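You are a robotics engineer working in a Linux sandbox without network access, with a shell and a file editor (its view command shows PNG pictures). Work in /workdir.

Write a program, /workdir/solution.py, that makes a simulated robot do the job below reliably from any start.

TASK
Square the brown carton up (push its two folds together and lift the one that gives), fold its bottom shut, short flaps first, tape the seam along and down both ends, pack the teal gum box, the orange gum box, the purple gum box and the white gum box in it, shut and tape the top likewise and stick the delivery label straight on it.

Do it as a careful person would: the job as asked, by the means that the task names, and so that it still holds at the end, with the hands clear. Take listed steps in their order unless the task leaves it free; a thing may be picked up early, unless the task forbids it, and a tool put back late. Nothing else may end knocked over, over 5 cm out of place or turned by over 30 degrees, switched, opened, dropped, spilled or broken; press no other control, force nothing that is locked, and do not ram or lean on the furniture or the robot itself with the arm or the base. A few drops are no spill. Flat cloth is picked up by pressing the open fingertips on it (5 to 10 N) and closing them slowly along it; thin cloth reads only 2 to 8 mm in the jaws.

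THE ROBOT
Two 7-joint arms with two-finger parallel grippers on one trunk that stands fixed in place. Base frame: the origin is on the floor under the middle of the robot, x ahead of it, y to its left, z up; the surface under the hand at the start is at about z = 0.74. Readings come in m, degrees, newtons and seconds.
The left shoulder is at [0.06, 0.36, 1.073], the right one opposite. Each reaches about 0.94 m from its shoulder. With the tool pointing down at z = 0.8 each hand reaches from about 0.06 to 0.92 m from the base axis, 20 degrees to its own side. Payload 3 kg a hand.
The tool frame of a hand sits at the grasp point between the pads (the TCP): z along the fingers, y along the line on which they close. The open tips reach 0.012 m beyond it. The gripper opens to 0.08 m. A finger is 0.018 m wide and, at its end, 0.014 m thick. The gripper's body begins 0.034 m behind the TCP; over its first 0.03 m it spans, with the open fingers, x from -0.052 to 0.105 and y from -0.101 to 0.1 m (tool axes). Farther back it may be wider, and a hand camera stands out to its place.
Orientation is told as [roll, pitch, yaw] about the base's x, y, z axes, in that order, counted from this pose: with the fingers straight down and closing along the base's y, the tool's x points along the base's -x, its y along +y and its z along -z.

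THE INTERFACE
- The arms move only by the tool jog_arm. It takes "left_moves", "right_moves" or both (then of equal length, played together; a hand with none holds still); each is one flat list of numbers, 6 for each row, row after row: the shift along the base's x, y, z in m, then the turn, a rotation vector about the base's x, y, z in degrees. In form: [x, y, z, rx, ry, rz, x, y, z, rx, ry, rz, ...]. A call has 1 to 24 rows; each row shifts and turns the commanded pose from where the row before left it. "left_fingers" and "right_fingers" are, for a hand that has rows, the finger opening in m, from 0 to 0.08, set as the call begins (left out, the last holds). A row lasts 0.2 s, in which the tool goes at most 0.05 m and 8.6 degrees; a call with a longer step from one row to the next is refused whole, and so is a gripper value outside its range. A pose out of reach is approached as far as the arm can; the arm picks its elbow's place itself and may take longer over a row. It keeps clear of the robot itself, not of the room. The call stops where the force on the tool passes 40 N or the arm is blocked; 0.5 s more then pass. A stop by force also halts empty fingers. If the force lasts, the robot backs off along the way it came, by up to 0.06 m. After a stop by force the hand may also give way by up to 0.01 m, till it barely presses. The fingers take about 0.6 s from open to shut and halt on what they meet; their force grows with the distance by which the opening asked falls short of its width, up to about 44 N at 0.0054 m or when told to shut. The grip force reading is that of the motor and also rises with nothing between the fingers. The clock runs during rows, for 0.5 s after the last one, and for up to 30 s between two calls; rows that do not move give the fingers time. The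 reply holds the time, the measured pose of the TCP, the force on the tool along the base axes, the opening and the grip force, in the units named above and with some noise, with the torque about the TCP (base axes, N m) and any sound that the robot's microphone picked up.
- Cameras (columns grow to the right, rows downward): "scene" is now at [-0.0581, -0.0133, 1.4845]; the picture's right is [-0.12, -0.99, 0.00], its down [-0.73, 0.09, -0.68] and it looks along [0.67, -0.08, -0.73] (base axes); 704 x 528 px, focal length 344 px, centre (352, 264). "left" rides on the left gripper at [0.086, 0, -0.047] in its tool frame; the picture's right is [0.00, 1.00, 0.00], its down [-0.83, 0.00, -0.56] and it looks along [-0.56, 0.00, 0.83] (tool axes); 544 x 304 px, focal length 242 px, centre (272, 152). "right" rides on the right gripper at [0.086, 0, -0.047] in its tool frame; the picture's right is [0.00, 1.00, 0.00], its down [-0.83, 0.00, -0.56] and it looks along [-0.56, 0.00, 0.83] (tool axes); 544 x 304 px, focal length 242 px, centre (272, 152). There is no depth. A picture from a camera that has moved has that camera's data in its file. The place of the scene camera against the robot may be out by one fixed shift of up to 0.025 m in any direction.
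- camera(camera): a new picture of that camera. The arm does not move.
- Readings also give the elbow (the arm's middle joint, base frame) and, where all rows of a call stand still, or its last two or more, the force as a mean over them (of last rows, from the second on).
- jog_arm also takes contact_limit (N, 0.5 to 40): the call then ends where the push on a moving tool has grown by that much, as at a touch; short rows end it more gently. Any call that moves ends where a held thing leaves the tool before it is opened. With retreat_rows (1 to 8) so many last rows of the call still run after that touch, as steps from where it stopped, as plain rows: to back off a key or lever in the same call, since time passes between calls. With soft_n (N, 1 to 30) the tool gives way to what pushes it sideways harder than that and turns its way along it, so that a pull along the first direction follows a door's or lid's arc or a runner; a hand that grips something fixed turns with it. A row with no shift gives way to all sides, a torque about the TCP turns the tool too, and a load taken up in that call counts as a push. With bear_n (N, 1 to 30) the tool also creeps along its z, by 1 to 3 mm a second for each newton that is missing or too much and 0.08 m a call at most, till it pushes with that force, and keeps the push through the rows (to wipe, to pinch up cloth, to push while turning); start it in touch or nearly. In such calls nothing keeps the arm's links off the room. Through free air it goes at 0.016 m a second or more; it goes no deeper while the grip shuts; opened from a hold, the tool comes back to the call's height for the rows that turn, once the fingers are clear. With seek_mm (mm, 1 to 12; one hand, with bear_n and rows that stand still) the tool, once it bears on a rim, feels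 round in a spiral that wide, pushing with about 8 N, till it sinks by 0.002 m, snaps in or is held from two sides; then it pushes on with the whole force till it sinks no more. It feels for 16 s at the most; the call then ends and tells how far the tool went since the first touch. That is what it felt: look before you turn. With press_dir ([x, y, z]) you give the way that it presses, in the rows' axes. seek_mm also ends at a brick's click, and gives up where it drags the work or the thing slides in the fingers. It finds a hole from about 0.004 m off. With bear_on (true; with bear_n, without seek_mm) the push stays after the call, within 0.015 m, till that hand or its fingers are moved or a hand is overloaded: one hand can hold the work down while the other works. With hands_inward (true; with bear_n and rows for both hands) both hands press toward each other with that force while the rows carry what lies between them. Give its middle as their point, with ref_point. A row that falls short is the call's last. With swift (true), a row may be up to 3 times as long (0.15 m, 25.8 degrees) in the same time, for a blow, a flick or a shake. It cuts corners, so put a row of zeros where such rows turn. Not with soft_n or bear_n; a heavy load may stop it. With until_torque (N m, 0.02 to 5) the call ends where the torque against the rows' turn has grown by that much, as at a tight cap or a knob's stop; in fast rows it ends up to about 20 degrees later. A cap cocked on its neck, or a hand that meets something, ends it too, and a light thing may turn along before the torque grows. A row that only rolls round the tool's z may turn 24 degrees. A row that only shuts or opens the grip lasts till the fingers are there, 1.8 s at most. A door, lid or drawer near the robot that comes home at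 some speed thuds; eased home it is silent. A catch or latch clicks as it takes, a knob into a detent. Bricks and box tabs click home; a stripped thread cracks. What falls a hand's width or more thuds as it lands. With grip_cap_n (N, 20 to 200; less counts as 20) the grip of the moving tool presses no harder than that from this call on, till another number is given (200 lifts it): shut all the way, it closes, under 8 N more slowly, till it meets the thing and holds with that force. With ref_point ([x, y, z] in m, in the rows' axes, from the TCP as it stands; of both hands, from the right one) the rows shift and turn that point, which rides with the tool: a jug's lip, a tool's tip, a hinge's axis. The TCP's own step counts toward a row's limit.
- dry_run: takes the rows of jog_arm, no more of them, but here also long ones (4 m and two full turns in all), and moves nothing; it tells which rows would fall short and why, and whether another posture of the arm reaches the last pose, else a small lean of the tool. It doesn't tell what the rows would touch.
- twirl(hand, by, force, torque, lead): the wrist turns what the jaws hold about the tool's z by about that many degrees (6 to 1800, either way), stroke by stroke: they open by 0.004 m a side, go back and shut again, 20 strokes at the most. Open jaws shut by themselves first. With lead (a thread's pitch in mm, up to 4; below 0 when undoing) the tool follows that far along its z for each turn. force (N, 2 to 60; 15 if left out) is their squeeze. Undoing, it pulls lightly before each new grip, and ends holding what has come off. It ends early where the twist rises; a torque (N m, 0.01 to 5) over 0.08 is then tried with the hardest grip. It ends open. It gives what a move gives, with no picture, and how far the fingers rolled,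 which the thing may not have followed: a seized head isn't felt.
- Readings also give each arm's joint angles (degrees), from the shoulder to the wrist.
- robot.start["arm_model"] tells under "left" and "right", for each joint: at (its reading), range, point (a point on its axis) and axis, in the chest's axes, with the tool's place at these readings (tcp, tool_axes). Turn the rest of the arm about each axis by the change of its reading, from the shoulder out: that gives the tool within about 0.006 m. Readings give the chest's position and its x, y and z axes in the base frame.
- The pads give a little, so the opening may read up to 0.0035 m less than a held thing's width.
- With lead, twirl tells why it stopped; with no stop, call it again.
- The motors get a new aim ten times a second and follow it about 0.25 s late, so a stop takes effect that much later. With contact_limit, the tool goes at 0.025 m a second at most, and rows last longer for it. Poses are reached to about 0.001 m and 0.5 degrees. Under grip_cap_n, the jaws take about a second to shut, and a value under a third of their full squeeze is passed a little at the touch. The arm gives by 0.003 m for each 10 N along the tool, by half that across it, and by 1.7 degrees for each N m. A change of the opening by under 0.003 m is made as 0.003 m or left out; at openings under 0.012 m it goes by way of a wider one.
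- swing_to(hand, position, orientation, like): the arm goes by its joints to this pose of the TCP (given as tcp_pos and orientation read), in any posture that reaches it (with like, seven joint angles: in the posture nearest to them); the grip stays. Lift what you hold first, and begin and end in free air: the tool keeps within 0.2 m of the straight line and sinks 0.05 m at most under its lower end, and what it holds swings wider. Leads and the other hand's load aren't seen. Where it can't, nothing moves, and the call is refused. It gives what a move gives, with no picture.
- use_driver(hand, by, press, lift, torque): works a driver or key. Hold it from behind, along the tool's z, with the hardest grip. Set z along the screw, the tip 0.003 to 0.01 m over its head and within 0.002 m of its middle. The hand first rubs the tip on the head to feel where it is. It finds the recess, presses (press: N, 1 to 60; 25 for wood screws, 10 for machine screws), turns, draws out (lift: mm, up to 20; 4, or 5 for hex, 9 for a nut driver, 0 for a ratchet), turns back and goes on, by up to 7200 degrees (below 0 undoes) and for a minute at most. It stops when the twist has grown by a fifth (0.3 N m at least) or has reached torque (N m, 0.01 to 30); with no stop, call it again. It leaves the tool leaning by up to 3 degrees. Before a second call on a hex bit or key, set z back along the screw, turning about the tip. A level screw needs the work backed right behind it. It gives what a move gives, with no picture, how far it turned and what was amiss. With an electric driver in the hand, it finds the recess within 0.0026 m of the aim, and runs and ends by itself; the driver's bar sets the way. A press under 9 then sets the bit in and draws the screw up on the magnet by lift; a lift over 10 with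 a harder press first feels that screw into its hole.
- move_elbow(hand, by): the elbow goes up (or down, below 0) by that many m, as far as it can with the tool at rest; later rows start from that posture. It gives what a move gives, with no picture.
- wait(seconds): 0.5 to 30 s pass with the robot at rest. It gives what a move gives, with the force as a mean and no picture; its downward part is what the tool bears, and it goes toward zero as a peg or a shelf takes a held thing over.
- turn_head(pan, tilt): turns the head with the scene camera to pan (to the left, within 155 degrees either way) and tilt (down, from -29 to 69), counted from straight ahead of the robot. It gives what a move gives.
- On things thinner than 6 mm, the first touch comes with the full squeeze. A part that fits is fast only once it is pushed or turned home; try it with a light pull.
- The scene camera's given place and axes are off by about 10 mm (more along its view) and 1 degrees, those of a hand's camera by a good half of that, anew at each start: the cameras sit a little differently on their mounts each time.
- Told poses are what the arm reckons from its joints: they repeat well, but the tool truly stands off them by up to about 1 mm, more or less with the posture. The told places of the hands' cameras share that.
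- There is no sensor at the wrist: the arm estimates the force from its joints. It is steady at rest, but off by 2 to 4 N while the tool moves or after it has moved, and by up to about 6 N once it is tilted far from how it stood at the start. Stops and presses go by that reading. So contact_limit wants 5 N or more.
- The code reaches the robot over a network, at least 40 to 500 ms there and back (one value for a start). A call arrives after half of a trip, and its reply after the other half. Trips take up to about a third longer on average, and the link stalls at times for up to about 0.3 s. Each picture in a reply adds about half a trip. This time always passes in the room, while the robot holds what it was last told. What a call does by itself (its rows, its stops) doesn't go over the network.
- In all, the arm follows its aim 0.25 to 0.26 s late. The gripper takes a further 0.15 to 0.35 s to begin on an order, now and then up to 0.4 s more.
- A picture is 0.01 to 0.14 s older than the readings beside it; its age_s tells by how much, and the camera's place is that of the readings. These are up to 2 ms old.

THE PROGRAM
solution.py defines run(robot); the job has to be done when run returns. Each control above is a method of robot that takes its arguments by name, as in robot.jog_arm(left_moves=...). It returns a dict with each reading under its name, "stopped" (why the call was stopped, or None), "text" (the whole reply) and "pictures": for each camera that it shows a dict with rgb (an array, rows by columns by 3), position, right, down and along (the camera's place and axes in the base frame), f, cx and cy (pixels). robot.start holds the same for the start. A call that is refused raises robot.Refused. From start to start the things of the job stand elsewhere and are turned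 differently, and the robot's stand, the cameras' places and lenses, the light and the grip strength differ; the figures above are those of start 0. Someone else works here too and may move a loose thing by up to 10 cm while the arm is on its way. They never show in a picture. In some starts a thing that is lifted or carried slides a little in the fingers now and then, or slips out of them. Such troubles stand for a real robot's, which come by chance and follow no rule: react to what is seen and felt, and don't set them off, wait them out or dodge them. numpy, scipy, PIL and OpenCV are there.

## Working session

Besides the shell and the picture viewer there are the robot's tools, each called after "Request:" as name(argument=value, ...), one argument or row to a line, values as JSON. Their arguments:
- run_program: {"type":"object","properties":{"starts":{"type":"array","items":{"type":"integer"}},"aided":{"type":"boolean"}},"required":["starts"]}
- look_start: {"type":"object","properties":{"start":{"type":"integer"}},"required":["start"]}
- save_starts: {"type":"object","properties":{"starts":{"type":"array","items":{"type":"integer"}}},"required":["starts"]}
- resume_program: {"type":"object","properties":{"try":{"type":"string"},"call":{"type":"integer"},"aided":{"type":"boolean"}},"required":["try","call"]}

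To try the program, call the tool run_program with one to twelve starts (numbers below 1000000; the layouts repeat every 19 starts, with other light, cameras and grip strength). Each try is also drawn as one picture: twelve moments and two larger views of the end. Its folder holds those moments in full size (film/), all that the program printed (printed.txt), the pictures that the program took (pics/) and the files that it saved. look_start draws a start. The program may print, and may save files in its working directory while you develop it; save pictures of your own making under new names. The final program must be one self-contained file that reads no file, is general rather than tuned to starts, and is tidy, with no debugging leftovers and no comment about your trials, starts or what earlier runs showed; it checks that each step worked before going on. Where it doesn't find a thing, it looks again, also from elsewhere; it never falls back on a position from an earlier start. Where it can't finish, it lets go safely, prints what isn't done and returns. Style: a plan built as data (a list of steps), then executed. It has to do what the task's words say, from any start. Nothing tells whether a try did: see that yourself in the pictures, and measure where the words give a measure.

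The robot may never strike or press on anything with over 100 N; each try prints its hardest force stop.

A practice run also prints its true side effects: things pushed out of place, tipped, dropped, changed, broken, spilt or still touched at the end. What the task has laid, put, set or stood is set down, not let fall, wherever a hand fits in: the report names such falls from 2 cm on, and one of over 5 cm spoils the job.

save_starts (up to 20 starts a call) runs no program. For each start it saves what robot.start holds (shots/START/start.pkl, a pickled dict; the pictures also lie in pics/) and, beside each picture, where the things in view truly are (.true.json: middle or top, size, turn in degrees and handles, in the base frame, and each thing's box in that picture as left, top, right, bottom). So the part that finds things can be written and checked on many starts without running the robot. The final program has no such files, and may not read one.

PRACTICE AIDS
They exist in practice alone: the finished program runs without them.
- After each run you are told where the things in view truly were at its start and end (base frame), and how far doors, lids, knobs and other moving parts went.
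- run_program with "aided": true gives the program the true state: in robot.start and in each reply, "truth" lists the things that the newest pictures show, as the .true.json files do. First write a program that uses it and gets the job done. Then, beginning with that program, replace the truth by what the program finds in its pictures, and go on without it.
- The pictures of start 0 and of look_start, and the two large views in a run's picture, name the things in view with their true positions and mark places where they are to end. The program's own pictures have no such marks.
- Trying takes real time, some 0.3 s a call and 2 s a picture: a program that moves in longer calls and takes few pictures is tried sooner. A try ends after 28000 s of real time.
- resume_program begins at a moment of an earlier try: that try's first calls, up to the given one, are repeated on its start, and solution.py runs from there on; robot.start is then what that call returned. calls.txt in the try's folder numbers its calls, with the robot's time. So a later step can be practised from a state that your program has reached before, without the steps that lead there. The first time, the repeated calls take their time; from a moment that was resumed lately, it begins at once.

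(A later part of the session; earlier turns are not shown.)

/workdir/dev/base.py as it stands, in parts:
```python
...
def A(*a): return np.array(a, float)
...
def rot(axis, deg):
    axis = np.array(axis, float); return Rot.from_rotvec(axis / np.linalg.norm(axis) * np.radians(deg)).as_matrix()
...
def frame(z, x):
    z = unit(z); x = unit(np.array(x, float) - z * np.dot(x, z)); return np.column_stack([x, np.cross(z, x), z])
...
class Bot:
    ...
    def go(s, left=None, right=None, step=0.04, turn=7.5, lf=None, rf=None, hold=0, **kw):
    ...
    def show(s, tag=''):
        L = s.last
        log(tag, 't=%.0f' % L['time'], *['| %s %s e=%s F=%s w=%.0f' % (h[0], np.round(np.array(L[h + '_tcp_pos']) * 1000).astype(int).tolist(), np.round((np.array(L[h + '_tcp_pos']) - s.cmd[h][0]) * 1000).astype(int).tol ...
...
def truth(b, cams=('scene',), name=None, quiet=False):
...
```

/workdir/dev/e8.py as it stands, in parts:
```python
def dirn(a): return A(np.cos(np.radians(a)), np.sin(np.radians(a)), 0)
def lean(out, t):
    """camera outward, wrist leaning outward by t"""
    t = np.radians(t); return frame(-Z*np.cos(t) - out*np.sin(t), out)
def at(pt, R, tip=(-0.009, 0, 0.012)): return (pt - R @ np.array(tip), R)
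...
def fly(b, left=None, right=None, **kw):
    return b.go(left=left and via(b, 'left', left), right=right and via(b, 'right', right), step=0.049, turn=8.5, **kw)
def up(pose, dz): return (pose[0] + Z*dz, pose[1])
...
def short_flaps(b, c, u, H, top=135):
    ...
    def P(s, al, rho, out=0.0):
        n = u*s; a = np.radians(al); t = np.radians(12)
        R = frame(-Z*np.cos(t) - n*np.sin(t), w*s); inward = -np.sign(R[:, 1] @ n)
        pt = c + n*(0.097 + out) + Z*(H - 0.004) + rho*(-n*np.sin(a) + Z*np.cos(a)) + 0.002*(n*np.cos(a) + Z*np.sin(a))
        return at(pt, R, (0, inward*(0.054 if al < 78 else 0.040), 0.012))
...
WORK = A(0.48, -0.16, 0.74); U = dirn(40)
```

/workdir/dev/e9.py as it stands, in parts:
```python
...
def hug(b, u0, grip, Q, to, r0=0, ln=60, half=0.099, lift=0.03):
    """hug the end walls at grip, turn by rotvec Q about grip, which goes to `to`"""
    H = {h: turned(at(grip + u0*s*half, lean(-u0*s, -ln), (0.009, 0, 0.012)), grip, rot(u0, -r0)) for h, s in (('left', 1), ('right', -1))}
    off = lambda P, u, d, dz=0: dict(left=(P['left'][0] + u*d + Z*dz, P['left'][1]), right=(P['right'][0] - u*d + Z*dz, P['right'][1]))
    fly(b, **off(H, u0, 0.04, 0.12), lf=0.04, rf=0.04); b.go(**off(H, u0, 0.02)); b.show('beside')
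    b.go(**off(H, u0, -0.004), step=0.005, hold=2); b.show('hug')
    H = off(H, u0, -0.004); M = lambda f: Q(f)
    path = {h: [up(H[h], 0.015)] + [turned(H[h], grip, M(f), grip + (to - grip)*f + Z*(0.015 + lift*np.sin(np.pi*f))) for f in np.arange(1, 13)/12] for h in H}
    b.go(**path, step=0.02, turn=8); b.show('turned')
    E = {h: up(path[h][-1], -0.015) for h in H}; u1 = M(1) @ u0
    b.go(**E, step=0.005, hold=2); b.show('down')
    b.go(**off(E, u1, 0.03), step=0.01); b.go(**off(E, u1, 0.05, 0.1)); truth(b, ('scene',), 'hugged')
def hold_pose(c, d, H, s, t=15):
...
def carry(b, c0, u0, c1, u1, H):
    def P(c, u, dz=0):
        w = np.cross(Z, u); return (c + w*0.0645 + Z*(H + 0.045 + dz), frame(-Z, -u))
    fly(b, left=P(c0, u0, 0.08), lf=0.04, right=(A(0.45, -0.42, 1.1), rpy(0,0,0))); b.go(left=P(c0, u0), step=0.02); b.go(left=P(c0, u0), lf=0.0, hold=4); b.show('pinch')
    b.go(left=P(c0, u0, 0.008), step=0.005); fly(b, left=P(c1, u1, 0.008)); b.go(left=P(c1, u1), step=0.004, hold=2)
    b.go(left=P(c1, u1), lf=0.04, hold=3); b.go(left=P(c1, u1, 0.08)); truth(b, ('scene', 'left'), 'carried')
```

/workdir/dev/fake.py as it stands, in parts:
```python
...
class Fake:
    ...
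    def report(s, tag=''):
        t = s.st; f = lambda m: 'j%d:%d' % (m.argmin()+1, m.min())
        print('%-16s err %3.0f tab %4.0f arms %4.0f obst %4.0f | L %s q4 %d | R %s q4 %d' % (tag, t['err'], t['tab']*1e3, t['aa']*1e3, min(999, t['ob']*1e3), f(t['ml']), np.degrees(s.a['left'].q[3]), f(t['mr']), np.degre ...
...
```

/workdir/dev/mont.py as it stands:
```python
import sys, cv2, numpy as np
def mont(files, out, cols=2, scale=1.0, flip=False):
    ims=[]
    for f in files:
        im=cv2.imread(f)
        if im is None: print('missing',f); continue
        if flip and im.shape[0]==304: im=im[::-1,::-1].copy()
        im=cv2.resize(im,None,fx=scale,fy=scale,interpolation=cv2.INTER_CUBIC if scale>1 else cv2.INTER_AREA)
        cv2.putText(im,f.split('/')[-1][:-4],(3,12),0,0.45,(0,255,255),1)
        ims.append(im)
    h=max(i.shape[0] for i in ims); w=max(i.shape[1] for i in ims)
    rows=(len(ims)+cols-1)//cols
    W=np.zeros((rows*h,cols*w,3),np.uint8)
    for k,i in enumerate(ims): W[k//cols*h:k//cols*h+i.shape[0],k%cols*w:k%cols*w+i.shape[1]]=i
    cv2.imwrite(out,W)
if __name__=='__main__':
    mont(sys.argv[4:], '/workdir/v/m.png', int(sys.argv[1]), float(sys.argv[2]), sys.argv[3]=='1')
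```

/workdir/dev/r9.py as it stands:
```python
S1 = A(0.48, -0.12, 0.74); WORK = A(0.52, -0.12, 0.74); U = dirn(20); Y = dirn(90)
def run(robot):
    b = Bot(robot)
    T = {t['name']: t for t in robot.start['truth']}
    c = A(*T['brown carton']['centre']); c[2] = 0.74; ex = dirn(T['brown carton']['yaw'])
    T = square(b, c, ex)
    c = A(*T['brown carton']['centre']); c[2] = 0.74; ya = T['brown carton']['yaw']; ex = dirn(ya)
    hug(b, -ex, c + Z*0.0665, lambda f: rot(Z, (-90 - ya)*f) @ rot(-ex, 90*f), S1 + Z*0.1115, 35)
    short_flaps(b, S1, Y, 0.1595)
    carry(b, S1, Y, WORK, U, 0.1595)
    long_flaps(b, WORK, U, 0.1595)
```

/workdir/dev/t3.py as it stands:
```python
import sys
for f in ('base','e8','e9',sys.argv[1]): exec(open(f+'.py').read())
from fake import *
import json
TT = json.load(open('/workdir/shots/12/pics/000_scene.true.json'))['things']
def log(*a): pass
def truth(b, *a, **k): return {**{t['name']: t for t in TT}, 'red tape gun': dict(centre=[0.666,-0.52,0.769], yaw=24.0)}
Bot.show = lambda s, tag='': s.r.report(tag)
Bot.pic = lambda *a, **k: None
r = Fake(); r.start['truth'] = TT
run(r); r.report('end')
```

```bash
cd /workdir/dev; sed -i 's/n\*np.sin(t), w\*s); inward/n*np.sin(t), w); inward/' e8.py; python3 t3.py r9 | tail -n +9; cat base.py e8.py e9.py r9.py > ../solution.py
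```

```text
th=130           err   0 tab   91 arms  202 obst  999 | L j4:51 q4 121 | R j4:25 q4 147
th=135           err   0 tab   91 arms  194 obst  999 | L j4:52 q4 121 | R j4:26 q4 146
th=130           err   0 tab   91 arms  198 obst  999 | L j4:52 q4 121 | R j4:26 q4 147
th=120           err   0 tab   91 arms  208 obst  999 | L j4:52 q4 121 | R j4:24 q4 149
th=110           err   0 tab   91 arms  226 obst  999 | L j4:52 q4 121 | R j4:23 q4 150
th=100           err   0 tab   91 arms  246 obst  999 | L j4:52 q4 121 | R j4:21 q4 152
th=90            err   0 tab   91 arms  267 obst  999 | L j4:52 q4 121 | R j4:20 q4 153
beside           err   0 tab    7 arms  220 obst  999 | L j4:50 q4 115 | R j4:16 q4 150
hug              err   0 tab    7 arms  199 obst  999 | L j5:55 q4 113 | R j4:23 q4 149
turned           err   0 tab   22 arms  199 obst  999 | L j7:29 q4 119 | R j4:22 q4 125
down             err   0 tab   28 arms  199 obst  999 | L j7:29 q4 118 | R j7:38 q4 124
short            err 176 tab   28 arms  176 obst  999 | L j7:0 q4 137 | R j7:0 q4 150
short 45         err   0 tab  200 arms   67 obst  999 | L j4:37 q4 131 | R j4:23 q4 150
short 90         err   0 tab  173 arms   48 obst  999 | L j4:42 q4 131 | R j4:23 q4 150
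short 120        err   0 tab  160 arms   46 obst  999 | L j4:42 q4 131 | R j4:23 q4 150
short 135        err   0 tab  153 arms   53 obst  999 | L j4:42 q4 131 | R j4:23 q4 150
pinch            err  24 tab  157 arms   47 obst  999 | L j7:0 q4 115 | R j4:23 q4 142
long             err   7 tab  177 arms  135 obst  999 | L j7:0 q4 132 | R j4:31 q4 125
long 45          err   0 tab  164 arms   81 obst  999 | L j4:42 q4 124 | R j4:45 q4 128
long 75          err   0 tab  153 arms   61 obst  999 | L j6:41 q4 122 | R j4:45 q4 128
long 92          err   0 tab  145 arms   58 obst  999 | L j6:40 q4 121 | R j4:44 q4 129
end              err   0 tab  153 arms   59 obst  999 | L j6:40 q4 132 | R j4:44 q4 123
```

```bash
cd /workdir/dev; python3 - <<'EOF'
s=open('e9.py').read()
s=s.replace("b.go(**off(E, u1, 0.05, 0.1)); truth","b.go(**off(E, u1, 0.06, 0.1)); b.go(**{h: (None, rot(u1, -90) @ E[h][1]) for h in E}); truth").replace("frame(-Z, -u))","frame(-Z, u))")
open('e9.py','w').write(s)
EOF
python3 t3.py r9 | tail -n +16; cat base.py e8.py e9.py r9.py > ../solution.py
```

```text
beside           err   0 tab    7 arms  220 obst  999 | L j4:50 q4 115 | R j4:16 q4 150
hug              err   0 tab    7 arms  199 obst  999 | L j5:55 q4 113 | R j4:23 q4 149
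turned           err   0 tab   22 arms  199 obst  999 | L j7:29 q4 119 | R j4:22 q4 125
down             err   0 tab   28 arms  199 obst  999 | L j7:29 q4 118 | R j7:38 q4 124
short            err   0 tab   28 arms  177 obst  999 | L j7:24 q4 137 | R j4:20 q4 150
short 45         err   0 tab  200 arms   67 obst  999 | L j4:37 q4 131 | R j4:23 q4 150
short 90         err   0 tab  173 arms   48 obst  999 | L j4:42 q4 131 | R j4:23 q4 150
short 120        err   0 tab  160 arms   46 obst  999 | L j4:42 q4 131 | R j4:23 q4 150
short 135        err   0 tab  153 arms   53 obst  999 | L j4:42 q4 131 | R j4:23 q4 150
pinch            err   0 tab  157 arms   47 obst  999 | L j4:42 q4 115 | R j4:23 q4 142
long             err   0 tab  177 arms  141 obst  999 | L j4:35 q4 132 | R j4:31 q4 125
long 45          err   0 tab  164 arms   81 obst  999 | L j4:42 q4 124 | R j4:45 q4 128
long 75          err   0 tab  153 arms   61 obst  999 | L j6:40 q4 122 | R j4:45 q4 128
long 92          err   0 tab  145 arms   58 obst  999 | L j6:39 q4 121 | R j4:44 q4 129
end              err   0 tab  153 arms   59 obst  999 | L j6:40 q4 132 | R j4:44 q4 123
```

Request:
run_program(
  starts=[12],
  aided=true,
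)

```text
start 12: the program ran to its end; ended at 105 s after 76 calls; force stops 4, the hardest at 54 N; side effects: gum carton back bottom is still touched; gum carton front bottom is still touched; gum carton does not stay where it was left; picture: runs/016_start12/film.png
truly, at the start (base frame, m): brown carton middle [0.502, -0.188, 0.742], turned -103.0 degrees; teal gum box middle [0.551, 0.181, 0.758], turned -148.0 degrees; brown carton inside top [0.462, -0.178, 0.806], turned -103.0 degrees; orange gum box middle [0.712, -0.143, 0.758], turned 179.0 degrees; purple gum box middle [0.425, 0.114, 0.758], turned -144.0 degrees; white gum box middle [0.624, 0.057, 0.758], turned -74.0 degrees; delivery label middle [0.799, 0.067, 0.815], turned -87.0 degrees; brown carton front top flap middle [0.58, -0.206, 0.742], turned to 0.0 degrees (shut 90.0, open 0.0); brown carton left top flap middle [0.584, -0.174, 0.748], turned to 0.0 degrees (shut 90.0, open 0.0); brown carton back top flap middle [0.552, -0.328, 0.75], turned to 0.0 degrees (shut 90.0, open 0.0); brown carton left wall middle [0.51, -0.156, 0.748], turned to 2.0 degrees (shut 90.0, open 0.0); brown carton back wall middle [0.474, -0.309, 0.75], turned to 178.0 degrees (shut 90.0, open 0.0); brown carton left bottom flap middle [0.436, -0.139, 0.748], turned to 0.0 degrees (shut 90.0, open 0.0); brown carton front bottom flap middle [0.425, -0.17, 0.742], turned to 0.0 degrees (shut 90.0, open 0.0); brown carton back bottom flap middle [0.396, -0.291, 0.75], turned to 0.0 degrees (shut 90.0, open 0.0); white lead middle [0.591, 0.28, 0.743]
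truly, at the end (base frame, m): brown carton middle [0.493, -0.07, 0.946], turned -161.0 degrees; teal gum box middle [0.551, 0.181, 0.758], turned -148.0 degrees; brown carton inside top [0.52, -0.129, 0.988], turned -161.0 degrees; orange gum box middle [0.712, -0.143, 0.758], turned 179.0 degrees; purple gum box middle [0.425, 0.114, 0.758], turned -144.0 degrees; white gum box middle [0.624, 0.057, 0.758], turned -74.0 degrees; delivery label middle [0.799, 0.067, 0.815], turned -87.0 degrees; brown carton front bottom flap middle [0.504, -0.071, 1.025], turned to 7.8 degrees (shut 90.0, open 0.0); brown carton back bottom flap middle [0.544, -0.183, 1.025], turned to 8.6 degrees (shut 90.0, open 0.0); brown carton back wall middle [0.536, -0.191, 0.946], turned to 90.3 degrees (shut 90.0, open 0.0); brown carton right bottom flap middle [0.459, -0.15, 1.01], turned to 69.5 degrees (shut 90.0, open 0.0); brown carton left bottom flap middle [0.584, -0.106, 0.994], turned to 67.4 degrees (shut 90.0, open 0.0); brown carton right wall middle [0.424, -0.163, 0.958], turned to 89.7 degrees (shut 90.0, open 0.0); brown carton left wall middle [0.605, -0.099, 0.934], turned to 89.7 degrees (shut 90.0, open 0.0); brown carton front top flap middle [0.484, -0.073, 0.867], turned to -0.5 degrees (shut 90.0, open 0.0); brown carton back top flap middle [0.526, -0.194, 0.867], turned to 1.4 degrees (shut 90.0, open 0.0)
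truly, parts that move: brown carton front top flap turns from 90 (shut) to 0 (open) degrees: 0 at the start, -1.3 to 0.6 on the way, -0.5 at the end; brown carton left top flap turns from 90 (shut) to 0 (open) degrees: 0 at the start, 0 to 0 on the way, -0 at the end; brown carton back top flap turns from 90 (shut) to 0 (open) degrees: 0 at the start, 0 to 1.5 on the way, 1.4 at the end; brown carton left wall turns from 90 (shut) to 0 (open) degrees: 2 at the start, 2 to 135 on the way, 89.7 at the end; brown carton back wall turns from 90 (shut) to 0 (open) degrees: 178 at the start, 45 to 178 on the way, 90.3 at the end; brown carton left bottom flap turns from 90 (shut) to 0 (open) degrees: 0 at the start, 0 to 127.3 on the way, 67.4 at the end; brown carton front bottom flap turns from 90 (shut) to 0 (open) degrees: 0 at the start, -1 to 8.2 on the way, 7.8 at the end; brown carton back bottom flap turns from 90 (shut) to 0 (open) degrees: 0 at the start, 0 to 8.6 on the way, 8.6 at the end
```

```bash
cd /workdir && dev/L | grep -v '^th='
```

```text
016_start12 13:15:23
 t=9 | l [527,-85,754] e=[2,5,0] F=[3,11,-1] w=50 | r [451,-413,759] e=[0,-4,1] F=[-4,-10,0] w=50
20 t=12 | l [527,-84,754] e=[2,5,0] F=[2,14,-2] w=50 | r [452,-405,797] e=[0,-4,1] F=[-4,-14,1] w=50
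40 t=13 | l [527,-85,754] e=[2,5,0] F=[3,12,-2] w=50 | r [458,-384,835] e=[0,-4,2] F=[-4,-12,4] w=50
82 t=17 | l [527,-84,755] e=[1,3,1] F=[2,6,0] w=50 | r [476,-309,878] e=[1,-2,7] F=[-6,-8,17] w=50
   T sq C[0.503,-0.191,0.742] yaw -103.0 tilt 0 bw=94.4 lw=85.6
beside t=46 | l [534,-62,805] e=[-1,-1,0] F=[1,0,1] w=40 | r [473,-320,803] e=[-1,1,-2] F=[-2,2,-1] w=40
hug t=48 | l [530,-80,805] e=[1,4,0] F=[2,10,1] w=40 | r [478,-301,804] e=[-2,-2,-1] F=[-3,-9,0] w=40
turned t=51 | l [480,-6,866] e=[1,4,1] F=[1,12,0] w=40 | r [479,-233,865] e=[0,-3,0] F=[3,-12,0] w=40
down t=53 | l [480,-6,850] e=[1,5,0] F=[0,13,2] w=40 | r [480,-232,851] e=[1,-2,1] F=[3,-11,10] w=40
   T hugged C[0.416,-0.118,0.851] yaw -89.0 tilt 90 bw=91.5 lw=88.5 rw=88.5
short t=63 | l [479,59,941] e=[-1,0,0] F=[-1,0,0] w=80 | r [479,-298,940] e=[-1,1,-1] F=[-1,0,1] w=80
short 45 t=66 | l [479,3,928] e=[-1,-1,1] F=[-1,2,4] w=80 | r [480,-242,928] e=[-1,2,1] F=[0,-3,6] w=80
   T s45 C[0.416,-0.118,0.851] yaw -89.0 tilt 90 bw=91.7 lbf=44.5 lw=88.3 rbf=43.9 rw=88.3
short 90 t=68 | l [479,-8,903] e=[-1,-2,2] F=[0,-3,6] w=80 | r [480,-231,902] e=[0,3,1] F=[0,0,7] w=80
   T s90 C[0.416,-0.118,0.851] yaw -89.0 tilt 90 bw=91.7 lbf=84.2 lw=88.3 rbf=86.9 rw=88.3
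short 120 t=70 | l [479,-7,890] e=[-1,-2,2] F=[-1,-2,5] w=80 | r [480,-233,889] e=[0,3,1] F=[1,-1,6] w=80
   T s120 C[0.416,-0.118,0.851] yaw -89.0 tilt 90 bw=91.7 lbf=112.9 lw=88.3 rbf=116.6
short 135 t=72 | l [479,-4,883] e=[-1,-2,2] F=[0,0,7] w=80 | r [480,-234,881] e=[0,4,1] F=[0,0,5] w=80
   T s135 C[0.416,-0.118,0.851] yaw -89.0 tilt 90 bw=91.7 lbf=127.3 lw=88.3 rbf=131.1 rw=88.3
   T short C[0.415,-0.118,0.851] yaw -89.0 tilt 90 bw=91.7 lbf=67.4 lw=88.3 rbf=69.6 rw=88.3
pinch t=82 | l [414,-121,945] e=[-1,-1,0] F=[0,1,0] w=3 | r [449,-418,1098] e=[-1,2,-2] F=[-1,-1,0] w=80
   T carried C[0.5,-0.059,0.851] yaw -160.0 tilt 90 bw=93.3 lbf=67.3 lw=86.7 rbf=69.5 rw=86.7
long t=96 | l [484,-24,947] e=[-2,1,-1] F=[-1,0,1] w=50 | r [553,-214,948] e=[-1,1,0] F=[0,-1,1] w=50
STOPPED stopped in row 9 (left hand): the force on the tool passed its limit at 47 N (the readings are from after the 
long 45 t=99 | l [495,-54,945] e=[0,0,0] F=[-1,4,3] w=50 | r [547,-193,947] e=[0,0,0] F=[0,-6,2] w=50
   T l45 C[0.5,-0.063,0.851] yaw -161.0 tilt 90 bbf=8.4 btf=1.0 bw=90.1 fbf=8.2 ftf=-1.0 lbf=67.5 lw=89.9 rbf=69.5 rw=89.9
STOPPED stopped in row 4 (left hand): the force on the tool passed its limit at 53 N (the readings are from after the 
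long 75 t=100 | l [498,-55,942] e=[0,0,0] F=[-2,4,0] w=50 | r [550,-196,946] e=[0,0,0] F=[1,-5,1] w=50
   T l75 C[0.502,-0.065,0.851] yaw -160.0 tilt 90 bbf=8.3 btf=1.5 bw=90.2 fbf=7.9 lbf=67.4 lw=89.8 rbf=69.5 rw=89.8
STOPPED stopped in row 4 (left hand): the force on the tool passed its limit at 54 N (the readings are from after the 
long 92 t=102 | l [500,-56,938] e=[0,0,0] F=[-2,5,1] w=50 | r [552,-197,944] e=[0,0,0] F=[0,-6,4] w=50
   T l92 C[0.503,-0.066,0.851] yaw -160.0 tilt 90 bbf=8.6 bw=90.2 fbf=7.9 lbf=67.4 lw=89.8 rbf=69.5 rw=89.8
STOPPED stopped in row 4 (left hand): the force on the tool passed its limit at 48 N (the readings are from after the 
   T long C[0.494,-0.07,0.946] yaw -161.0 tilt 90 bbf=8.6 btf=1.4 bw=90.3 fbf=7.8 lbf=67.4 lw=89.7 rbf=69.5 rw=89.7
```

```bash
cd /workdir; grep -n "" runs/016_start12/calls.txt | sed -n 28,40p | cut -d: -f2 | tr '\n' ';'; cd dev; cat > r10.py <<'EOF'
S1 = A(0.48, -0.12, 0.74); WORK = A(0.52, -0.12, 0.74); U = dirn(20); Y = dirn(90)
def run(robot):
    b = Bot(robot); c = S1 + Y*0.002; u = Y; H = 0.1595; w = np.cross(Z, u)
    def P(s, al, rho, out=0.0, t=12):
        n = u*s; a = np.radians(al); t = np.radians(t)
        R = rot(u, 14) @ frame(-Z*np.cos(t) - n*np.sin(t), w); inward = -np.sign(R[:, 1] @ n)
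        pt = c + n*(0.097 + out) + Z*(H - 0.004) + rho*(-n*np.sin(a) + Z*np.cos(a)) + 0.002*(n*np.cos(a) + Z*np.sin(a))
        return at(pt, R, (0, inward*(0.054 if al < 78 else 0.040), 0.012))
    both = lambda L: dict(left=[P(1, *a) for a in L], right=[P(-1, *a) for a in L])
    fly(b, left=up(P(1, 0, 0.045, 0.025), 0.06), right=up(P(-1, 0, 0.045, 0.025), 0.06), lf=0.08, rf=0.08)
    b.go(**both([(0, 0.045, 0.025)])); b.show('short')
    for L in ([(0, 0.045), (15, 0.045), (30, 0.044), (45, 0.042), (60, 0.040), (75, 0.038), (90, 0.024), (105, 0.025), (120, 0.026), (135, 0.028)], [(145, 0.029, 0, 6)], [(155, 0.03, 0, 0)], [(165, 0.03, 0, -4)]):
        b.go(**both(L), step=0.006, hold=2); b.show('short %d' % L[-1][0]); truth(b, ('scene', 'left'), 's%d' % L[-1][0])
    b.go(**both([(140, 0.028), (110, 0.025), (80, 0.025)]), step=0.006); b.go(left=up(b.cmd['left'], 0.1), right=up(b.cmd['right'], 0.1))
    truth(b, ('scene', 'left', 'right'), 'short')
EOF
cat base.py e8.py e9.py r10.py > ../solution.py
```

```text
28 54.3 s jog_arm;29 55.5 s jog_arm;30 58.5 s jog_arm;31 58.6 s camera;32 61.8 s jog_arm;33 63.0 s jog_arm;34 66.0 s jog_arm;35 66.1 s camera;36 66.2 s camera;37 68.3 s jog_arm;38 68.4 s camera;39 68.6 s camera;40 70.1 s jog_arm;
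```

Request:
resume_program(
  try="016_start12",
  call=31,
  aided=true,
)

```text
start 12: the program ran to its end; ended at 78 s after 20 calls; force stops 0; side effects: none; picture: runs/017_start12/film.png
truly, at the start (base frame, m): brown carton middle [0.502, -0.188, 0.742], turned -103.0 degrees; teal gum box middle [0.551, 0.181, 0.758], turned -148.0 degrees; brown carton inside top [0.462, -0.178, 0.806], turned -103.0 degrees; orange gum box middle [0.712, -0.143, 0.758], turned 179.0 degrees; purple gum box middle [0.425, 0.114, 0.758], turned -144.0 degrees; white gum box middle [0.624, 0.057, 0.758], turned -74.0 degrees; delivery label middle [0.799, 0.067, 0.815], turned -87.0 degrees; brown carton front top flap middle [0.58, -0.206, 0.742], turned to 0.0 degrees (shut 90.0, open 0.0); brown carton left top flap middle [0.584, -0.174, 0.748], turned to 0.0 degrees (shut 90.0, open 0.0); brown carton back top flap middle [0.552, -0.328, 0.75], turned to 0.0 degrees (shut 90.0, open 0.0); brown carton left wall middle [0.51, -0.156, 0.748], turned to 2.0 degrees (shut 90.0, open 0.0); brown carton back wall middle [0.474, -0.309, 0.75], turned to 178.0 degrees (shut 90.0, open 0.0); brown carton left bottom flap middle [0.436, -0.139, 0.748], turned to 0.0 degrees (shut 90.0, open 0.0); brown carton front bottom flap middle [0.425, -0.17, 0.742], turned to 0.0 degrees (shut 90.0, open 0.0); brown carton back bottom flap middle [0.396, -0.291, 0.75], turned to 0.0 degrees (shut 90.0, open 0.0); white lead middle [0.591, 0.28, 0.743]
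truly, at the end (base frame, m): brown carton middle [0.416, -0.114, 0.851], turned -90.0 degrees; teal gum box middle [0.551, 0.181, 0.758], turned -148.0 degrees; brown carton inside top [0.48, -0.114, 0.894], turned -90.0 degrees; orange gum box middle [0.712, -0.143, 0.758], turned 179.0 degrees; purple gum box middle [0.425, 0.114, 0.758], turned -144.0 degrees; white gum box middle [0.624, 0.057, 0.758], turned -74.0 degrees; brown carton right bottom flap middle [0.481, -0.183, 0.89], turned to 99.7 degrees (shut 90.0, open 0.0); brown carton left bottom flap middle [0.479, -0.052, 0.891], turned to 99.4 degrees (shut 90.0, open 0.0); brown carton front bottom flap middle [0.416, -0.114, 0.932], turned to 0.1 degrees (shut 90.0, open 0.0); brown carton back bottom flap middle [0.544, -0.121, 0.932], turned to 0.0 degrees (shut 90.0, open 0.0); brown carton right wall middle [0.48, -0.214, 0.851], turned to 86.9 degrees (shut 90.0, open 0.0); brown carton left wall middle [0.481, -0.02, 0.851], turned to 86.9 degrees (shut 90.0, open 0.0); brown carton back wall middle [0.544, -0.121, 0.851], turned to 93.1 degrees (shut 90.0, open 0.0); brown carton right top flap middle [0.479, -0.214, 0.775], turned to 0.0 degrees (shut 90.0, open 0.0); brown carton left top flap middle [0.481, -0.02, 0.775], turned to -0.0 degrees (shut 90.0, open 0.0); brown carton back top flap middle [0.544, -0.121, 0.771], turned to 0.8 degrees (shut 90.0, open 0.0)
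truly, parts that move: brown carton front top flap turns from 90 (shut) to 0 (open) degrees: 0 at the start, -0.3 to 0.3 on the way, 0.3 at the end; brown carton left top flap turns from 90 (shut) to 0 (open) degrees: 0 at the start, 0 to 0 on the way, -0 at the end; brown carton back top flap turns from 90 (shut) to 0 (open) degrees: 0 at the start, 0 to 1.5 on the way, 0.8 at the end; brown carton left wall turns from 90 (shut) to 0 (open) degrees: 2 at the start, 2 to 135 on the way, 86.9 at the end; brown carton back wall turns from 90 (shut) to 0 (open) degrees: 178 at the start, 45 to 178 on the way, 93.1 at the end; brown carton left bottom flap turns from 90 (shut) to 0 (open) degrees: 0 at the start, 0 to 163 on the way, 99.4 at the end; brown carton front bottom flap turns from 90 (shut) to 0 (open) degrees: 0 at the start, 0 to 0.1 on the way, 0.1 at the end; brown carton back bottom flap turns from 90 (shut) to 0 (open) degrees: 0 at the start, 0 to 0 on the way, 0 at the end
```

```bash
cd /workdir && dev/L; d=runs/$(ls runs | sort -n | tail -1); python3 dev/mont.py 3 1 1 $d/s135_left.png $d/s165_left.png $d/short_left.png
```

```text
017_start12 13:19:58
short t=63 | l [480,62,941] e=[0,0,0] F=[0,1,0] w=80 | r [480,-298,941] e=[0,-1,0] F=[0,0,1] w=80
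short 135 t=69 | l [481,-1,882] e=[0,-1,2] F=[-1,-1,6] w=80 | r [481,-235,882] e=[1,1,2] F=[1,0,6] w=80
   T s135 C[0.417,-0.115,0.851] yaw -90.0 tilt 90 btf=1.5 bw=92.3 lbf=132.6 lw=87.7 rbf=134.6 rw=87.7
short 145 t=71 | l [482,0,882] e=[0,-1,2] F=[0,-1,4] w=80 | r [482,-237,882] e=[1,1,2] F=[1,1,5] w=80
   T s145 C[0.417,-0.115,0.851] yaw -90.0 tilt 90 bw=92.3 lbf=142.0 lw=87.7 rbf=144.9 rw=87.7
short 155 t=72 | l [483,4,882] e=[0,-1,1] F=[-1,-2,2] w=80 | r [483,-239,881] e=[0,1,1] F=[1,2,3] w=80
   T s155 C[0.417,-0.115,0.851] yaw -90.0 tilt 90 btf=1.3 bw=92.2 lbf=153.4 lw=87.8 rbf=154.4 rw=87.8
short 165 t=74 | l [484,8,882] e=[0,-1,1] F=[0,-3,1] w=80 | r [484,-243,882] e=[0,1,0] F=[0,2,3] w=80
   T s165 C[0.416,-0.115,0.851] yaw -90.0 tilt 90 bw=92.4 lbf=163.0 lw=87.6 rbf=164.3
   T short C[0.416,-0.114,0.851] yaw -90.0 tilt 90 bw=93.1 lbf=99.4 lw=86.9 rbf=99.7 rw=86.9
```

View /workdir/v/m.png

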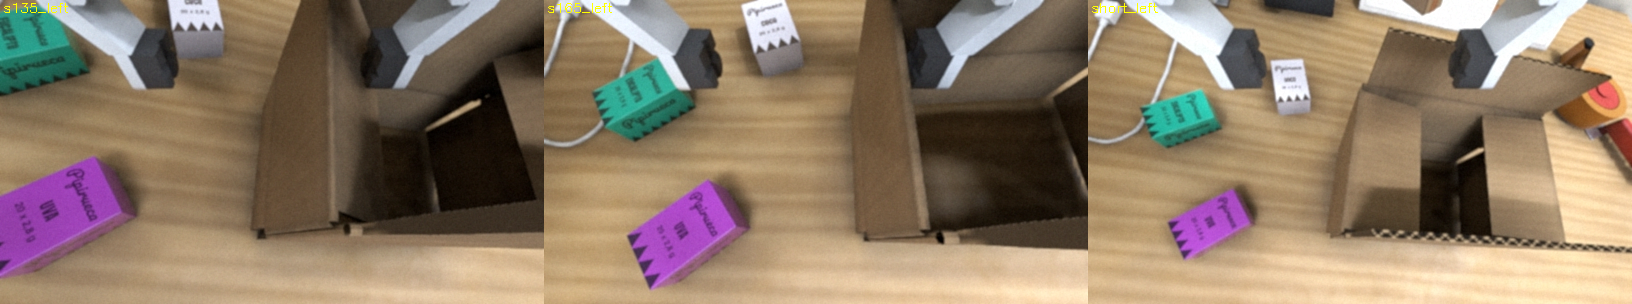

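```bash
cd /workdir/dev
cat > r11.py <<'EOF'
S1 = A(0.48, -0.12, 0.74); WORK = A(0.52, -0.12, 0.74); U = dirn(20); Y = dirn(90)
def run(robot):
    b = Bot(robot); c = S1 + Y*0.002; u = Y; H = 0.1595; w = np.cross(Z, u)
    def P(s, al, rho, out=0.0, t=12):
        n = u*s; a = np.radians(al); t = np.radians(t)
        R = rot(u, 14) @ frame(-Z*np.cos(t) - n*np.sin(t), w); inward = -np.sign(R[:, 1] @ n)
        pt = c + n*(0.097 + out) + Z*(H - 0.004) + rho*(-n*np.sin(a) + Z*np.cos(a)) + 0.002*(n*np.cos(a) + Z*np.sin(a))
        return at(pt, R, (0, inward*(0.054 if al < 78 else 0.040), 0.012))
    both = lambda L: dict(left=[P(1, *a) for a in L], right=[P(-1, *a) for a in L])
    fly(b, left=up(P(1, 0, 0.045, 0.025), 0.06), right=up(P(-1, 0, 0.045, 0.025), 0.06), lf=0.08, rf=0.08)
    b.go(**both([(0, 0.045, 0.025)])); b.show('short')
    F = [(0, 0.045), (15, 0.045), (30, 0.044), (45, 0.042), (60, 0.040), (75, 0.038), (90, 0.024), (102, 0.025)]
    for k in range(5):
        b.go(**both(F[1 if k else 0:]), step=0.008, hold=2); b.show('in'); truth(b, ('scene',))
        if k == 3: robot.wait(seconds=25)
        b.go(**both(F[::-1][:-1]), step=0.008, hold=2); truth(b, ('scene',))
    b.go(**both(F[1:] + [(120, 0.026), (135, 0.028), (141, 0.029, 0, 8)]), step=0.008, hold=2); truth(b, ('scene',))
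    b.go(**both([(110, 0.025), (80, 0.025)]), step=0.006); b.go(left=up(b.cmd['left'], 0.1), right=up(b.cmd['right'], 0.1))
    truth(b, ('scene',))
    carry(b, S1 + Y*0.005, Y, WORK, U, 0.1595)
    c = WORK; u = U; w = np.cross(Z, u)
    def Q(s, al, rho, out=0.0):
        n = w*s; a = np.radians(al)
        return at(c + n*(0.0645 + out) + Z*H + rho*(-n*np.sin(a) + Z*np.cos(a)) + 0.002*(n*np.cos(a) + Z*np.sin(a)), lean(n, 40), (-0.009 if al < 50 else 0.009, 0, 0.012))
    both = lambda L: dict(left=[Q(1, *a) for a in L], right=[Q(-1, *a) for a in L])
    fly(b, left=up(Q(1, 0, 0.045, 0.04), 0.09), right=up(Q(-1, 0, 0.045, 0.04), 0.09), lf=0.05, rf=0.05)
    b.go(**both([(0, 0.045, 0.02)])); b.show('long')
    for a in (10, 15, 20, 25, 30):
        b.go(**both([(a, 0.045)]), step=0.004, hold=2); b.show('long %d' % a); truth(b, ('scene',))
        if b.last['stopped']: break
EOF
cat base.py e8.py e9.py r11.py > ../solution.py
```

```text
(no output)
```

Request:
resume_program(
  try="016_start12",
  call=31,
  aided=true,
)

```text
start 12: the program ran to its end; ended at 160 s after 50 calls; force stops 0; side effects: gum carton back bottom is still touched; gum carton front bottom is still touched; picture: runs/018_start12/film.png
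truly, at the start (base frame, m): brown carton middle [0.502, -0.188, 0.742], turned -103.0 degrees; teal gum box middle [0.551, 0.181, 0.758], turned -148.0 degrees; brown carton inside top [0.462, -0.178, 0.806], turned -103.0 degrees; orange gum box middle [0.712, -0.143, 0.758], turned 179.0 degrees; purple gum box middle [0.425, 0.114, 0.758], turned -144.0 degrees; white gum box middle [0.624, 0.057, 0.758], turned -74.0 degrees; delivery label middle [0.799, 0.067, 0.815], turned -87.0 degrees; brown carton front top flap middle [0.58, -0.206, 0.742], turned to 0.0 degrees (shut 90.0, open 0.0); brown carton left top flap middle [0.584, -0.174, 0.748], turned to 0.0 degrees (shut 90.0, open 0.0); brown carton back top flap middle [0.552, -0.328, 0.75], turned to 0.0 degrees (shut 90.0, open 0.0); brown carton left wall middle [0.51, -0.156, 0.748], turned to 2.0 degrees (shut 90.0, open 0.0); brown carton back wall middle [0.474, -0.309, 0.75], turned to 178.0 degrees (shut 90.0, open 0.0); brown carton left bottom flap middle [0.436, -0.139, 0.748], turned to 0.0 degrees (shut 90.0, open 0.0); brown carton front bottom flap middle [0.425, -0.17, 0.742], turned to 0.0 degrees (shut 90.0, open 0.0); brown carton back bottom flap middle [0.396, -0.291, 0.75], turned to 0.0 degrees (shut 90.0, open 0.0); white lead middle [0.591, 0.28, 0.743]
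truly, at the end (base frame, m): brown carton middle [0.497, -0.063, 0.851], turned -161.0 degrees; teal gum box middle [0.551, 0.181, 0.758], turned -148.0 degrees; brown carton inside top [0.518, -0.124, 0.893], turned -161.0 degrees; purple gum box middle [0.425, 0.114, 0.758], turned -144.0 degrees; delivery label middle [0.799, 0.067, 0.815], turned -87.0 degrees; brown carton front bottom flap middle [0.499, -0.07, 0.931], turned to 13.4 degrees (shut 90.0, open 0.0); brown carton back bottom flap middle [0.537, -0.178, 0.931], turned to 13.3 degrees (shut 90.0, open 0.0); brown carton back wall middle [0.54, -0.185, 0.851], turned to 90.1 degrees (shut 90.0, open 0.0); brown carton left bottom flap middle [0.58, -0.102, 0.904], turned to 75.0 degrees (shut 90.0, open 0.0); brown carton right bottom flap middle [0.456, -0.146, 0.904], turned to 75.0 degrees (shut 90.0, open 0.0); brown carton left wall middle [0.61, -0.092, 0.851], turned to 89.9 degrees (shut 90.0, open 0.0); brown carton right wall middle [0.427, -0.156, 0.851], turned to 89.9 degrees (shut 90.0, open 0.0); brown carton front top flap middle [0.496, -0.063, 0.771], turned to -1.6 degrees (shut 90.0, open 0.0); brown carton back top flap middle [0.539, -0.183, 0.771], turned to 2.8 degrees (shut 90.0, open 0.0); brown carton left top flap middle [0.61, -0.092, 0.775], turned to -0.0 degrees (shut 90.0, open 0.0); brown carton right top flap middle [0.427, -0.156, 0.775], turned to 0.0 degrees (shut 90.0, open 0.0)
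truly, parts that move: brown carton front top flap turns from 90 (shut) to 0 (open) degrees: 0 at the start, -1.6 to 0.3 on the way, -1.6 at the end; brown carton left top flap turns from 90 (shut) to 0 (open) degrees: 0 at the start, 0 to 0 on the way, -0 at the end; brown carton back top flap turns from 90 (shut) to 0 (open) degrees: 0 at the start, 0 to 2.8 on the way, 2.8 at the end; brown carton left wall turns from 90 (shut) to 0 (open) degrees: 2 at the start, 2 to 89.9 on the way, 89.9 at the end; brown carton back wall turns from 90 (shut) to 0 (open) degrees: 178 at the start, 90.1 to 178 on the way, 90.1 at the end; brown carton left bottom flap turns from 90 (shut) to 0 (open) degrees: 0 at the start, 0 to 140.2 on the way, 75 at the end; brown carton front bottom flap turns from 90 (shut) to 0 (open) degrees: 0 at the start, -1.1 to 13.4 on the way, 13.4 at the end; brown carton back bottom flap turns from 90 (shut) to 0 (open) degrees: 0 at the start, -0.1 to 13.3 on the way, 13.3 at the end
```

```bash
cd /workdir && dev/L | sed -E 's/ yaw [-0-9.]+ tilt 90//'
```

```text
018_start12 13:29:47
short t=63 | l [480,61,940] e=[0,0,-1] F=[-1,1,0] w=80 | r [480,-297,940] e=[0,0,0] F=[0,-1,1] w=80
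in t=67 | l [480,-5,898] e=[0,0,2] F=[-2,-1,6] w=80 | r [482,-231,898] e=[1,0,3] F=[0,-2,8] w=80
   T  C[0.417,-0.116,0.851] bw=91.9 lbf=100.1 lw=88.1 rbf=99.9 rw=88.1
   T  C[0.415,-0.115,0.851] bw=92.2 lbf=51.8 lw=87.8 rbf=51.5 rw=87.8
in t=74 | l [481,-4,898] e=[1,1,2] F=[-1,3,6] w=80 | r [482,-232,898] e=[1,-1,2] F=[-1,-3,7] w=80
   T  C[0.417,-0.115,0.851] bw=92.3 lbf=101.0 lw=87.7 rbf=101.3 rw=87.7
   T  C[0.415,-0.115,0.851] bw=92.4 lbf=55.0 lw=87.6 rbf=55.0 rw=87.6
in t=81 | l [481,-3,898] e=[0,1,3] F=[0,2,5] w=80 | r [482,-232,898] e=[1,-1,2] F=[0,-3,9] w=80
   T  C[0.416,-0.115,0.851] bw=92.4 lbf=100.4 lw=87.6 rbf=102.1 rw=87.6
   T  C[0.415,-0.115,0.851] bw=92.5 lbf=56.7 lw=87.5 rbf=57.2 rw=87.5
in t=87 | l [481,-3,898] e=[0,1,2] F=[1,2,5] w=80 | r [482,-232,897] e=[1,0,1] F=[-1,-2,7] w=80
   T  C[0.416,-0.115,0.851] bw=92.6 lbf=101.8 lw=87.4 rbf=103.2 rw=87.4
   T  C[0.416,-0.115,0.851] bw=92.7 lbf=60.3 lw=87.3 rbf=61.2 rw=87.3
in t=120 | l [481,-4,897] e=[0,0,2] F=[-1,2,5] w=80 | r [481,-232,897] e=[1,0,2] F=[1,-2,6] w=80
   T  C[0.417,-0.115,0.851] bw=92.7 lbf=102.6 lw=87.3 rbf=102.3 rw=87.3
   T  C[0.415,-0.115,0.851] bw=93.1 lbf=60.5 lw=86.9 rbf=61.2 rw=86.9
   T  C[0.416,-0.115,0.851] bw=93.1 lbf=140.2 lw=86.9 rbf=139.7 rw=86.9
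   T  C[0.415,-0.114,0.851] bw=93.1 lbf=74.1 lw=86.9 rbf=73.6 rw=86.9
pinch t=137 | l [416,-114,944] e=[0,1,-1] F=[-1,0,-1] w=3 | r [450,-419,1100] e=[-1,1,0] F=[-2,0,-1] w=80
   T carried C[0.499,-0.059,0.851] bw=93.2 lbf=74.0 lw=86.8 rbf=73.6 rw=86.8
long t=152 | l [486,-24,946] e=[1,1,-1] F=[-1,1,0] w=50 | r [554,-215,948] e=[0,0,0] F=[0,-2,2] w=50
long 10 t=154 | l [495,-49,946] e=[0,2,-1] F=[-3,3,1] w=50 | r [546,-192,949] e=[1,-3,1] F=[1,-6,1] w=50
   T  C[0.497,-0.061,0.851] bbf=6.3 btf=1.1 bw=91.6 fbf=6.5 lbf=74.1 lw=88.4 rbf=73.6 rw=88.4
long 15 t=155 | l [496,-52,946] e=[0,2,0] F=[-4,5,1] w=50 | r [545,-189,949] e=[1,-4,2] F=[2,-8,3] w=50
   T  C[0.496,-0.061,0.851] bbf=10.3 btf=1.1 bw=90.5 fbf=10.6 lbf=74.4 lw=89.5 rbf=73.9 rw=89.5
long 20 t=157 | l [497,-54,946] e=[-1,4,0] F=[-7,11,4] w=50 | r [545,-188,948] e=[3,-6,2] F=[5,-13,4] w=50
   T  C[0.496,-0.062,0.851] bbf=12.3 btf=1.2 bw=90.1 fbf=12.3 lbf=74.5 lw=89.9 rbf=74.2 rw=89.9
long 25 t=158 | l [497,-55,946] e=[-1,7,1] F=[-12,19,7] w=50 | r [545,-188,948] e=[4,-10,4] F=[6,-20,5] w=50
   T  C[0.496,-0.062,0.851] bbf=12.7 btf=1.9 bw=90.1 fbf=12.8 lbf=74.7 lw=89.9 rbf=74.5 rw=89.9
long 30 t=160 | l [498,-56,946] e=[-2,9,3] F=[-14,26,13] w=50 | r [546,-188,948] e=[6,-14,5] F=[8,-28,7] w=50
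   T  C[0.497,-0.063,0.851] bbf=13.3 btf=2.8 bw=90.1 fbf=13.3 ftf=-1.6 lbf=75.0 lw=89.9 rbf=74.9 rw=89.9
```

```bash
cd /workdir/dev
cat > e10.py <<'EOF'
def short_pose(c, u, H, s, al, rho, out=0.0, t=12):
    w = np.cross(Z, u); n = u*s; a = np.radians(al); t = np.radians(t)
    R = frame(-Z*np.cos(t) - n*np.sin(t), w); inward = -np.sign(R[:, 1] @ n)
    pt = c + n*(0.097 + out) + Z*(H - 0.004) + rho*(-n*np.sin(a) + Z*np.cos(a)) + 0.002*(n*np.cos(a) + Z*np.sin(a))
    return at(pt, R, (0, inward*(0.054 if al < 78 else 0.040), 0.012))
def long_pose(c, u, H, s, al, rho, out=0.0, t=55, along=0.0):
    n = np.cross(Z, u)*s; a = np.radians(al)
    return at(c + u*along + n*(0.0645 + out) + Z*H + rho*(-n*np.sin(a) + Z*np.cos(a)) + 0.002*(n*np.cos(a) + Z*np.sin(a)), lean(n, t), (-0.009 if al < 90 - t else 0.009, 0, 0.012))
def close(b, c, u, H):
    w = np.cross(Z, u); P = lambda *a: short_pose(c, u, H, *a)
    both = lambda L: dict(left=[P(1, *a) for a in L], right=[P(-1, *a) for a in L])
    fly(b, left=up(P(1, 0, 0.045, 0.02), 0.06), right=up(P(-1, 0, 0.045, 0.02), 0.06), lf=0.08, rf=0.08)
    b.go(**both([(0, 0.045, 0.02)])); b.show('short')
    F = [(0, 0.045), (15, 0.045), (30, 0.044), (45, 0.042), (60, 0.040), (75, 0.038), (90, 0.024), (102, 0.025)]
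    b.go(**both(F), step=0.008, hold=2); b.show('in'); b.r.wait(seconds=7)
    b.go(**both([(90, 0.024), (60, 0.04), (40, 0.045)]), step=0.008); b.go(left=up(b.cmd['left'], 0.08), right=up(b.cmd['right'], 0.08)); truth(b, ('scene',))
    Q = lambda *a, **k: long_pose(c, u, H, *a, **k)
    hold = lambda z: at(c + w*0.022 + Z*(H + z), frame(-Z, w), (0, 0, 0.012))
    fly(b, right=up(Q(-1, 0, 0.045, 0.06, along=-0.02), 0.1)); fly(b, left=hold(0.1)); b.show('over')
    b.go(left=hold(0.04), right=Q(-1, 0, 0.045, 0.02, along=-0.02), rf=0.06); b.go(left=hold(-0.006), step=0.008, hold=2); b.show('held'); truth(b, ('scene', 'left'), 'held')
    G = [(0, 0.045), (15, 0.045), (30, 0.044), (45, 0.040), (60, 0.034), (75, 0.03), (88, 0.028)]
    b.go(right=[Q(-1, *a, along=-0.02) for a in G], step=0.008, hold=2); b.show('flap2'); truth(b, ('scene', 'left'), 'flap2')
    b.go(left=hold(0.1)); fly(b, left=up(Q(1, 0, 0.045, 0.05), 0.07), lf=0.06); b.go(left=Q(1, 0, 0.045, 0.02)); b.show('beside1')
    b.go(left=[Q(1, *a) for a in G], step=0.008, hold=2); b.show('flap1'); truth(b, ('scene', 'left'), 'flap1'); b.r.wait(seconds=7)
    b.go(left=[Q(1, *a) for a in G[-2:1:-1]], right=[Q(-1, *a, along=-0.02) for a in G[-2:1:-1]], step=0.008)
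    b.go(left=up(Q(1, 0, 0.045, 0.03), 0.08), right=up(Q(-1, 0, 0.045, 0.03), 0.08)); b.show('off'); truth(b, ('scene', 'left', 'right'), 'closed')
EOF
cat > t4.py <<'EOF'
for f in ('base','e8','e9','e10'): exec(open(f+'.py').read())
from fake import *
def log(*a): pass
def truth(b, *a, **k): pass
Fake.wait = lambda *a, **k: None
import itertools
for W, ua in (((0.50,-0.08),25),((0.50,-0.12),30),((0.52,-0.05),20)):
  for H in (0.1595, 0.098):
    print(W, ua, H)
    Bot.show = lambda s, tag='': s.r.report(tag) if tag in ('in','flap2','flap1') else None
    r = Fake(); b = Bot(r); close(b, A(*W, 0.74), dirn(ua), H)
EOF
python3 t4.py
```

```text
(0.5, -0.08) 25 0.1595
in               err   0 tab  168 arms   46 obst  999 | L j4:51 q4 92 | R j4:4 q4 161
flap2            err   0 tab  118 arms   20 obst  999 | L j4:58 q4 115 | R j4:12 q4 129
flap1            err   0 tab  118 arms   20 obst  999 | L j4:26 q4 129 | R j4:44 q4 129
(0.5, -0.08) 25 0.098
in               err   7 tab  107 arms   46 obst  999 | L j4:51 q4 92 | R j7:0 q4 160
flap2            err   0 tab   56 arms   20 obst  999 | L j2:57 q4 115 | R j7:6 q4 127
flap1            err   0 tab   56 arms   20 obst  999 | L j5:24 q4 128 | R j4:46 q4 127
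(0.5, -0.12) 30 0.1595
in               err   2 tab  168 arms   46 obst  999 | L j4:51 q4 89 | R j4:0 q4 164
flap2            err   0 tab  118 arms   20 obst  999 | L j2:61 q4 109 | R j4:8 q4 126
flap1            err   0 tab  118 arms   20 obst  999 | L j5:18 q4 123 | R j4:47 q4 126
(0.5, -0.12) 30 0.098
in               err  12 tab  107 arms   46 obst  999 | L j4:51 q4 89 | R j4:0 q4 164
flap2            err   0 tab   56 arms   20 obst  999 | L j2:55 q4 109 | R j4:6 q4 125
flap1            err  45 tab   56 arms   20 obst  999 | L j6:0 q4 135 | R j4:48 q4 125
(0.52, -0.05) 20 0.1595
in               err   0 tab  168 arms   46 obst  999 | L j4:52 q4 88 | R j4:10 q4 153
flap2            err   0 tab  118 arms   20 obst  999 | L j4:57 q4 116 | R j4:19 q4 127
flap1            err   0 tab  118 arms   20 obst  999 | L j4:26 q4 131 | R j4:46 q4 127
(0.52, -0.05) 20 0.098
in               err   0 tab  107 arms   46 obst  999 | L j2:51 q4 88 | R j4:9 q4 146
flap2            err   0 tab   56 arms   20 obst  999 | L j2:55 q4 116 | R j4:21 q4 125
flap1            err   0 tab   56 arms   20 obst  999 | L j4:27 q4 128 | R j4:47 q4 126
```

```bash
cd /workdir/dev; cat > r12.py <<'EOF'
S1 = A(0.48, -0.118, 0.74); WORK = A(0.52, -0.085, 0.74); U = dirn(20); Y = dirn(90)
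def run(robot):
    b = Bot(robot)
    carry(b, S1, Y, WORK, U, 0.1595)
    close(b, WORK, U, 0.1595)
EOF
cat base.py e8.py e9.py e10.py r12.py > ../solution.py
```

```text
(no output)
```

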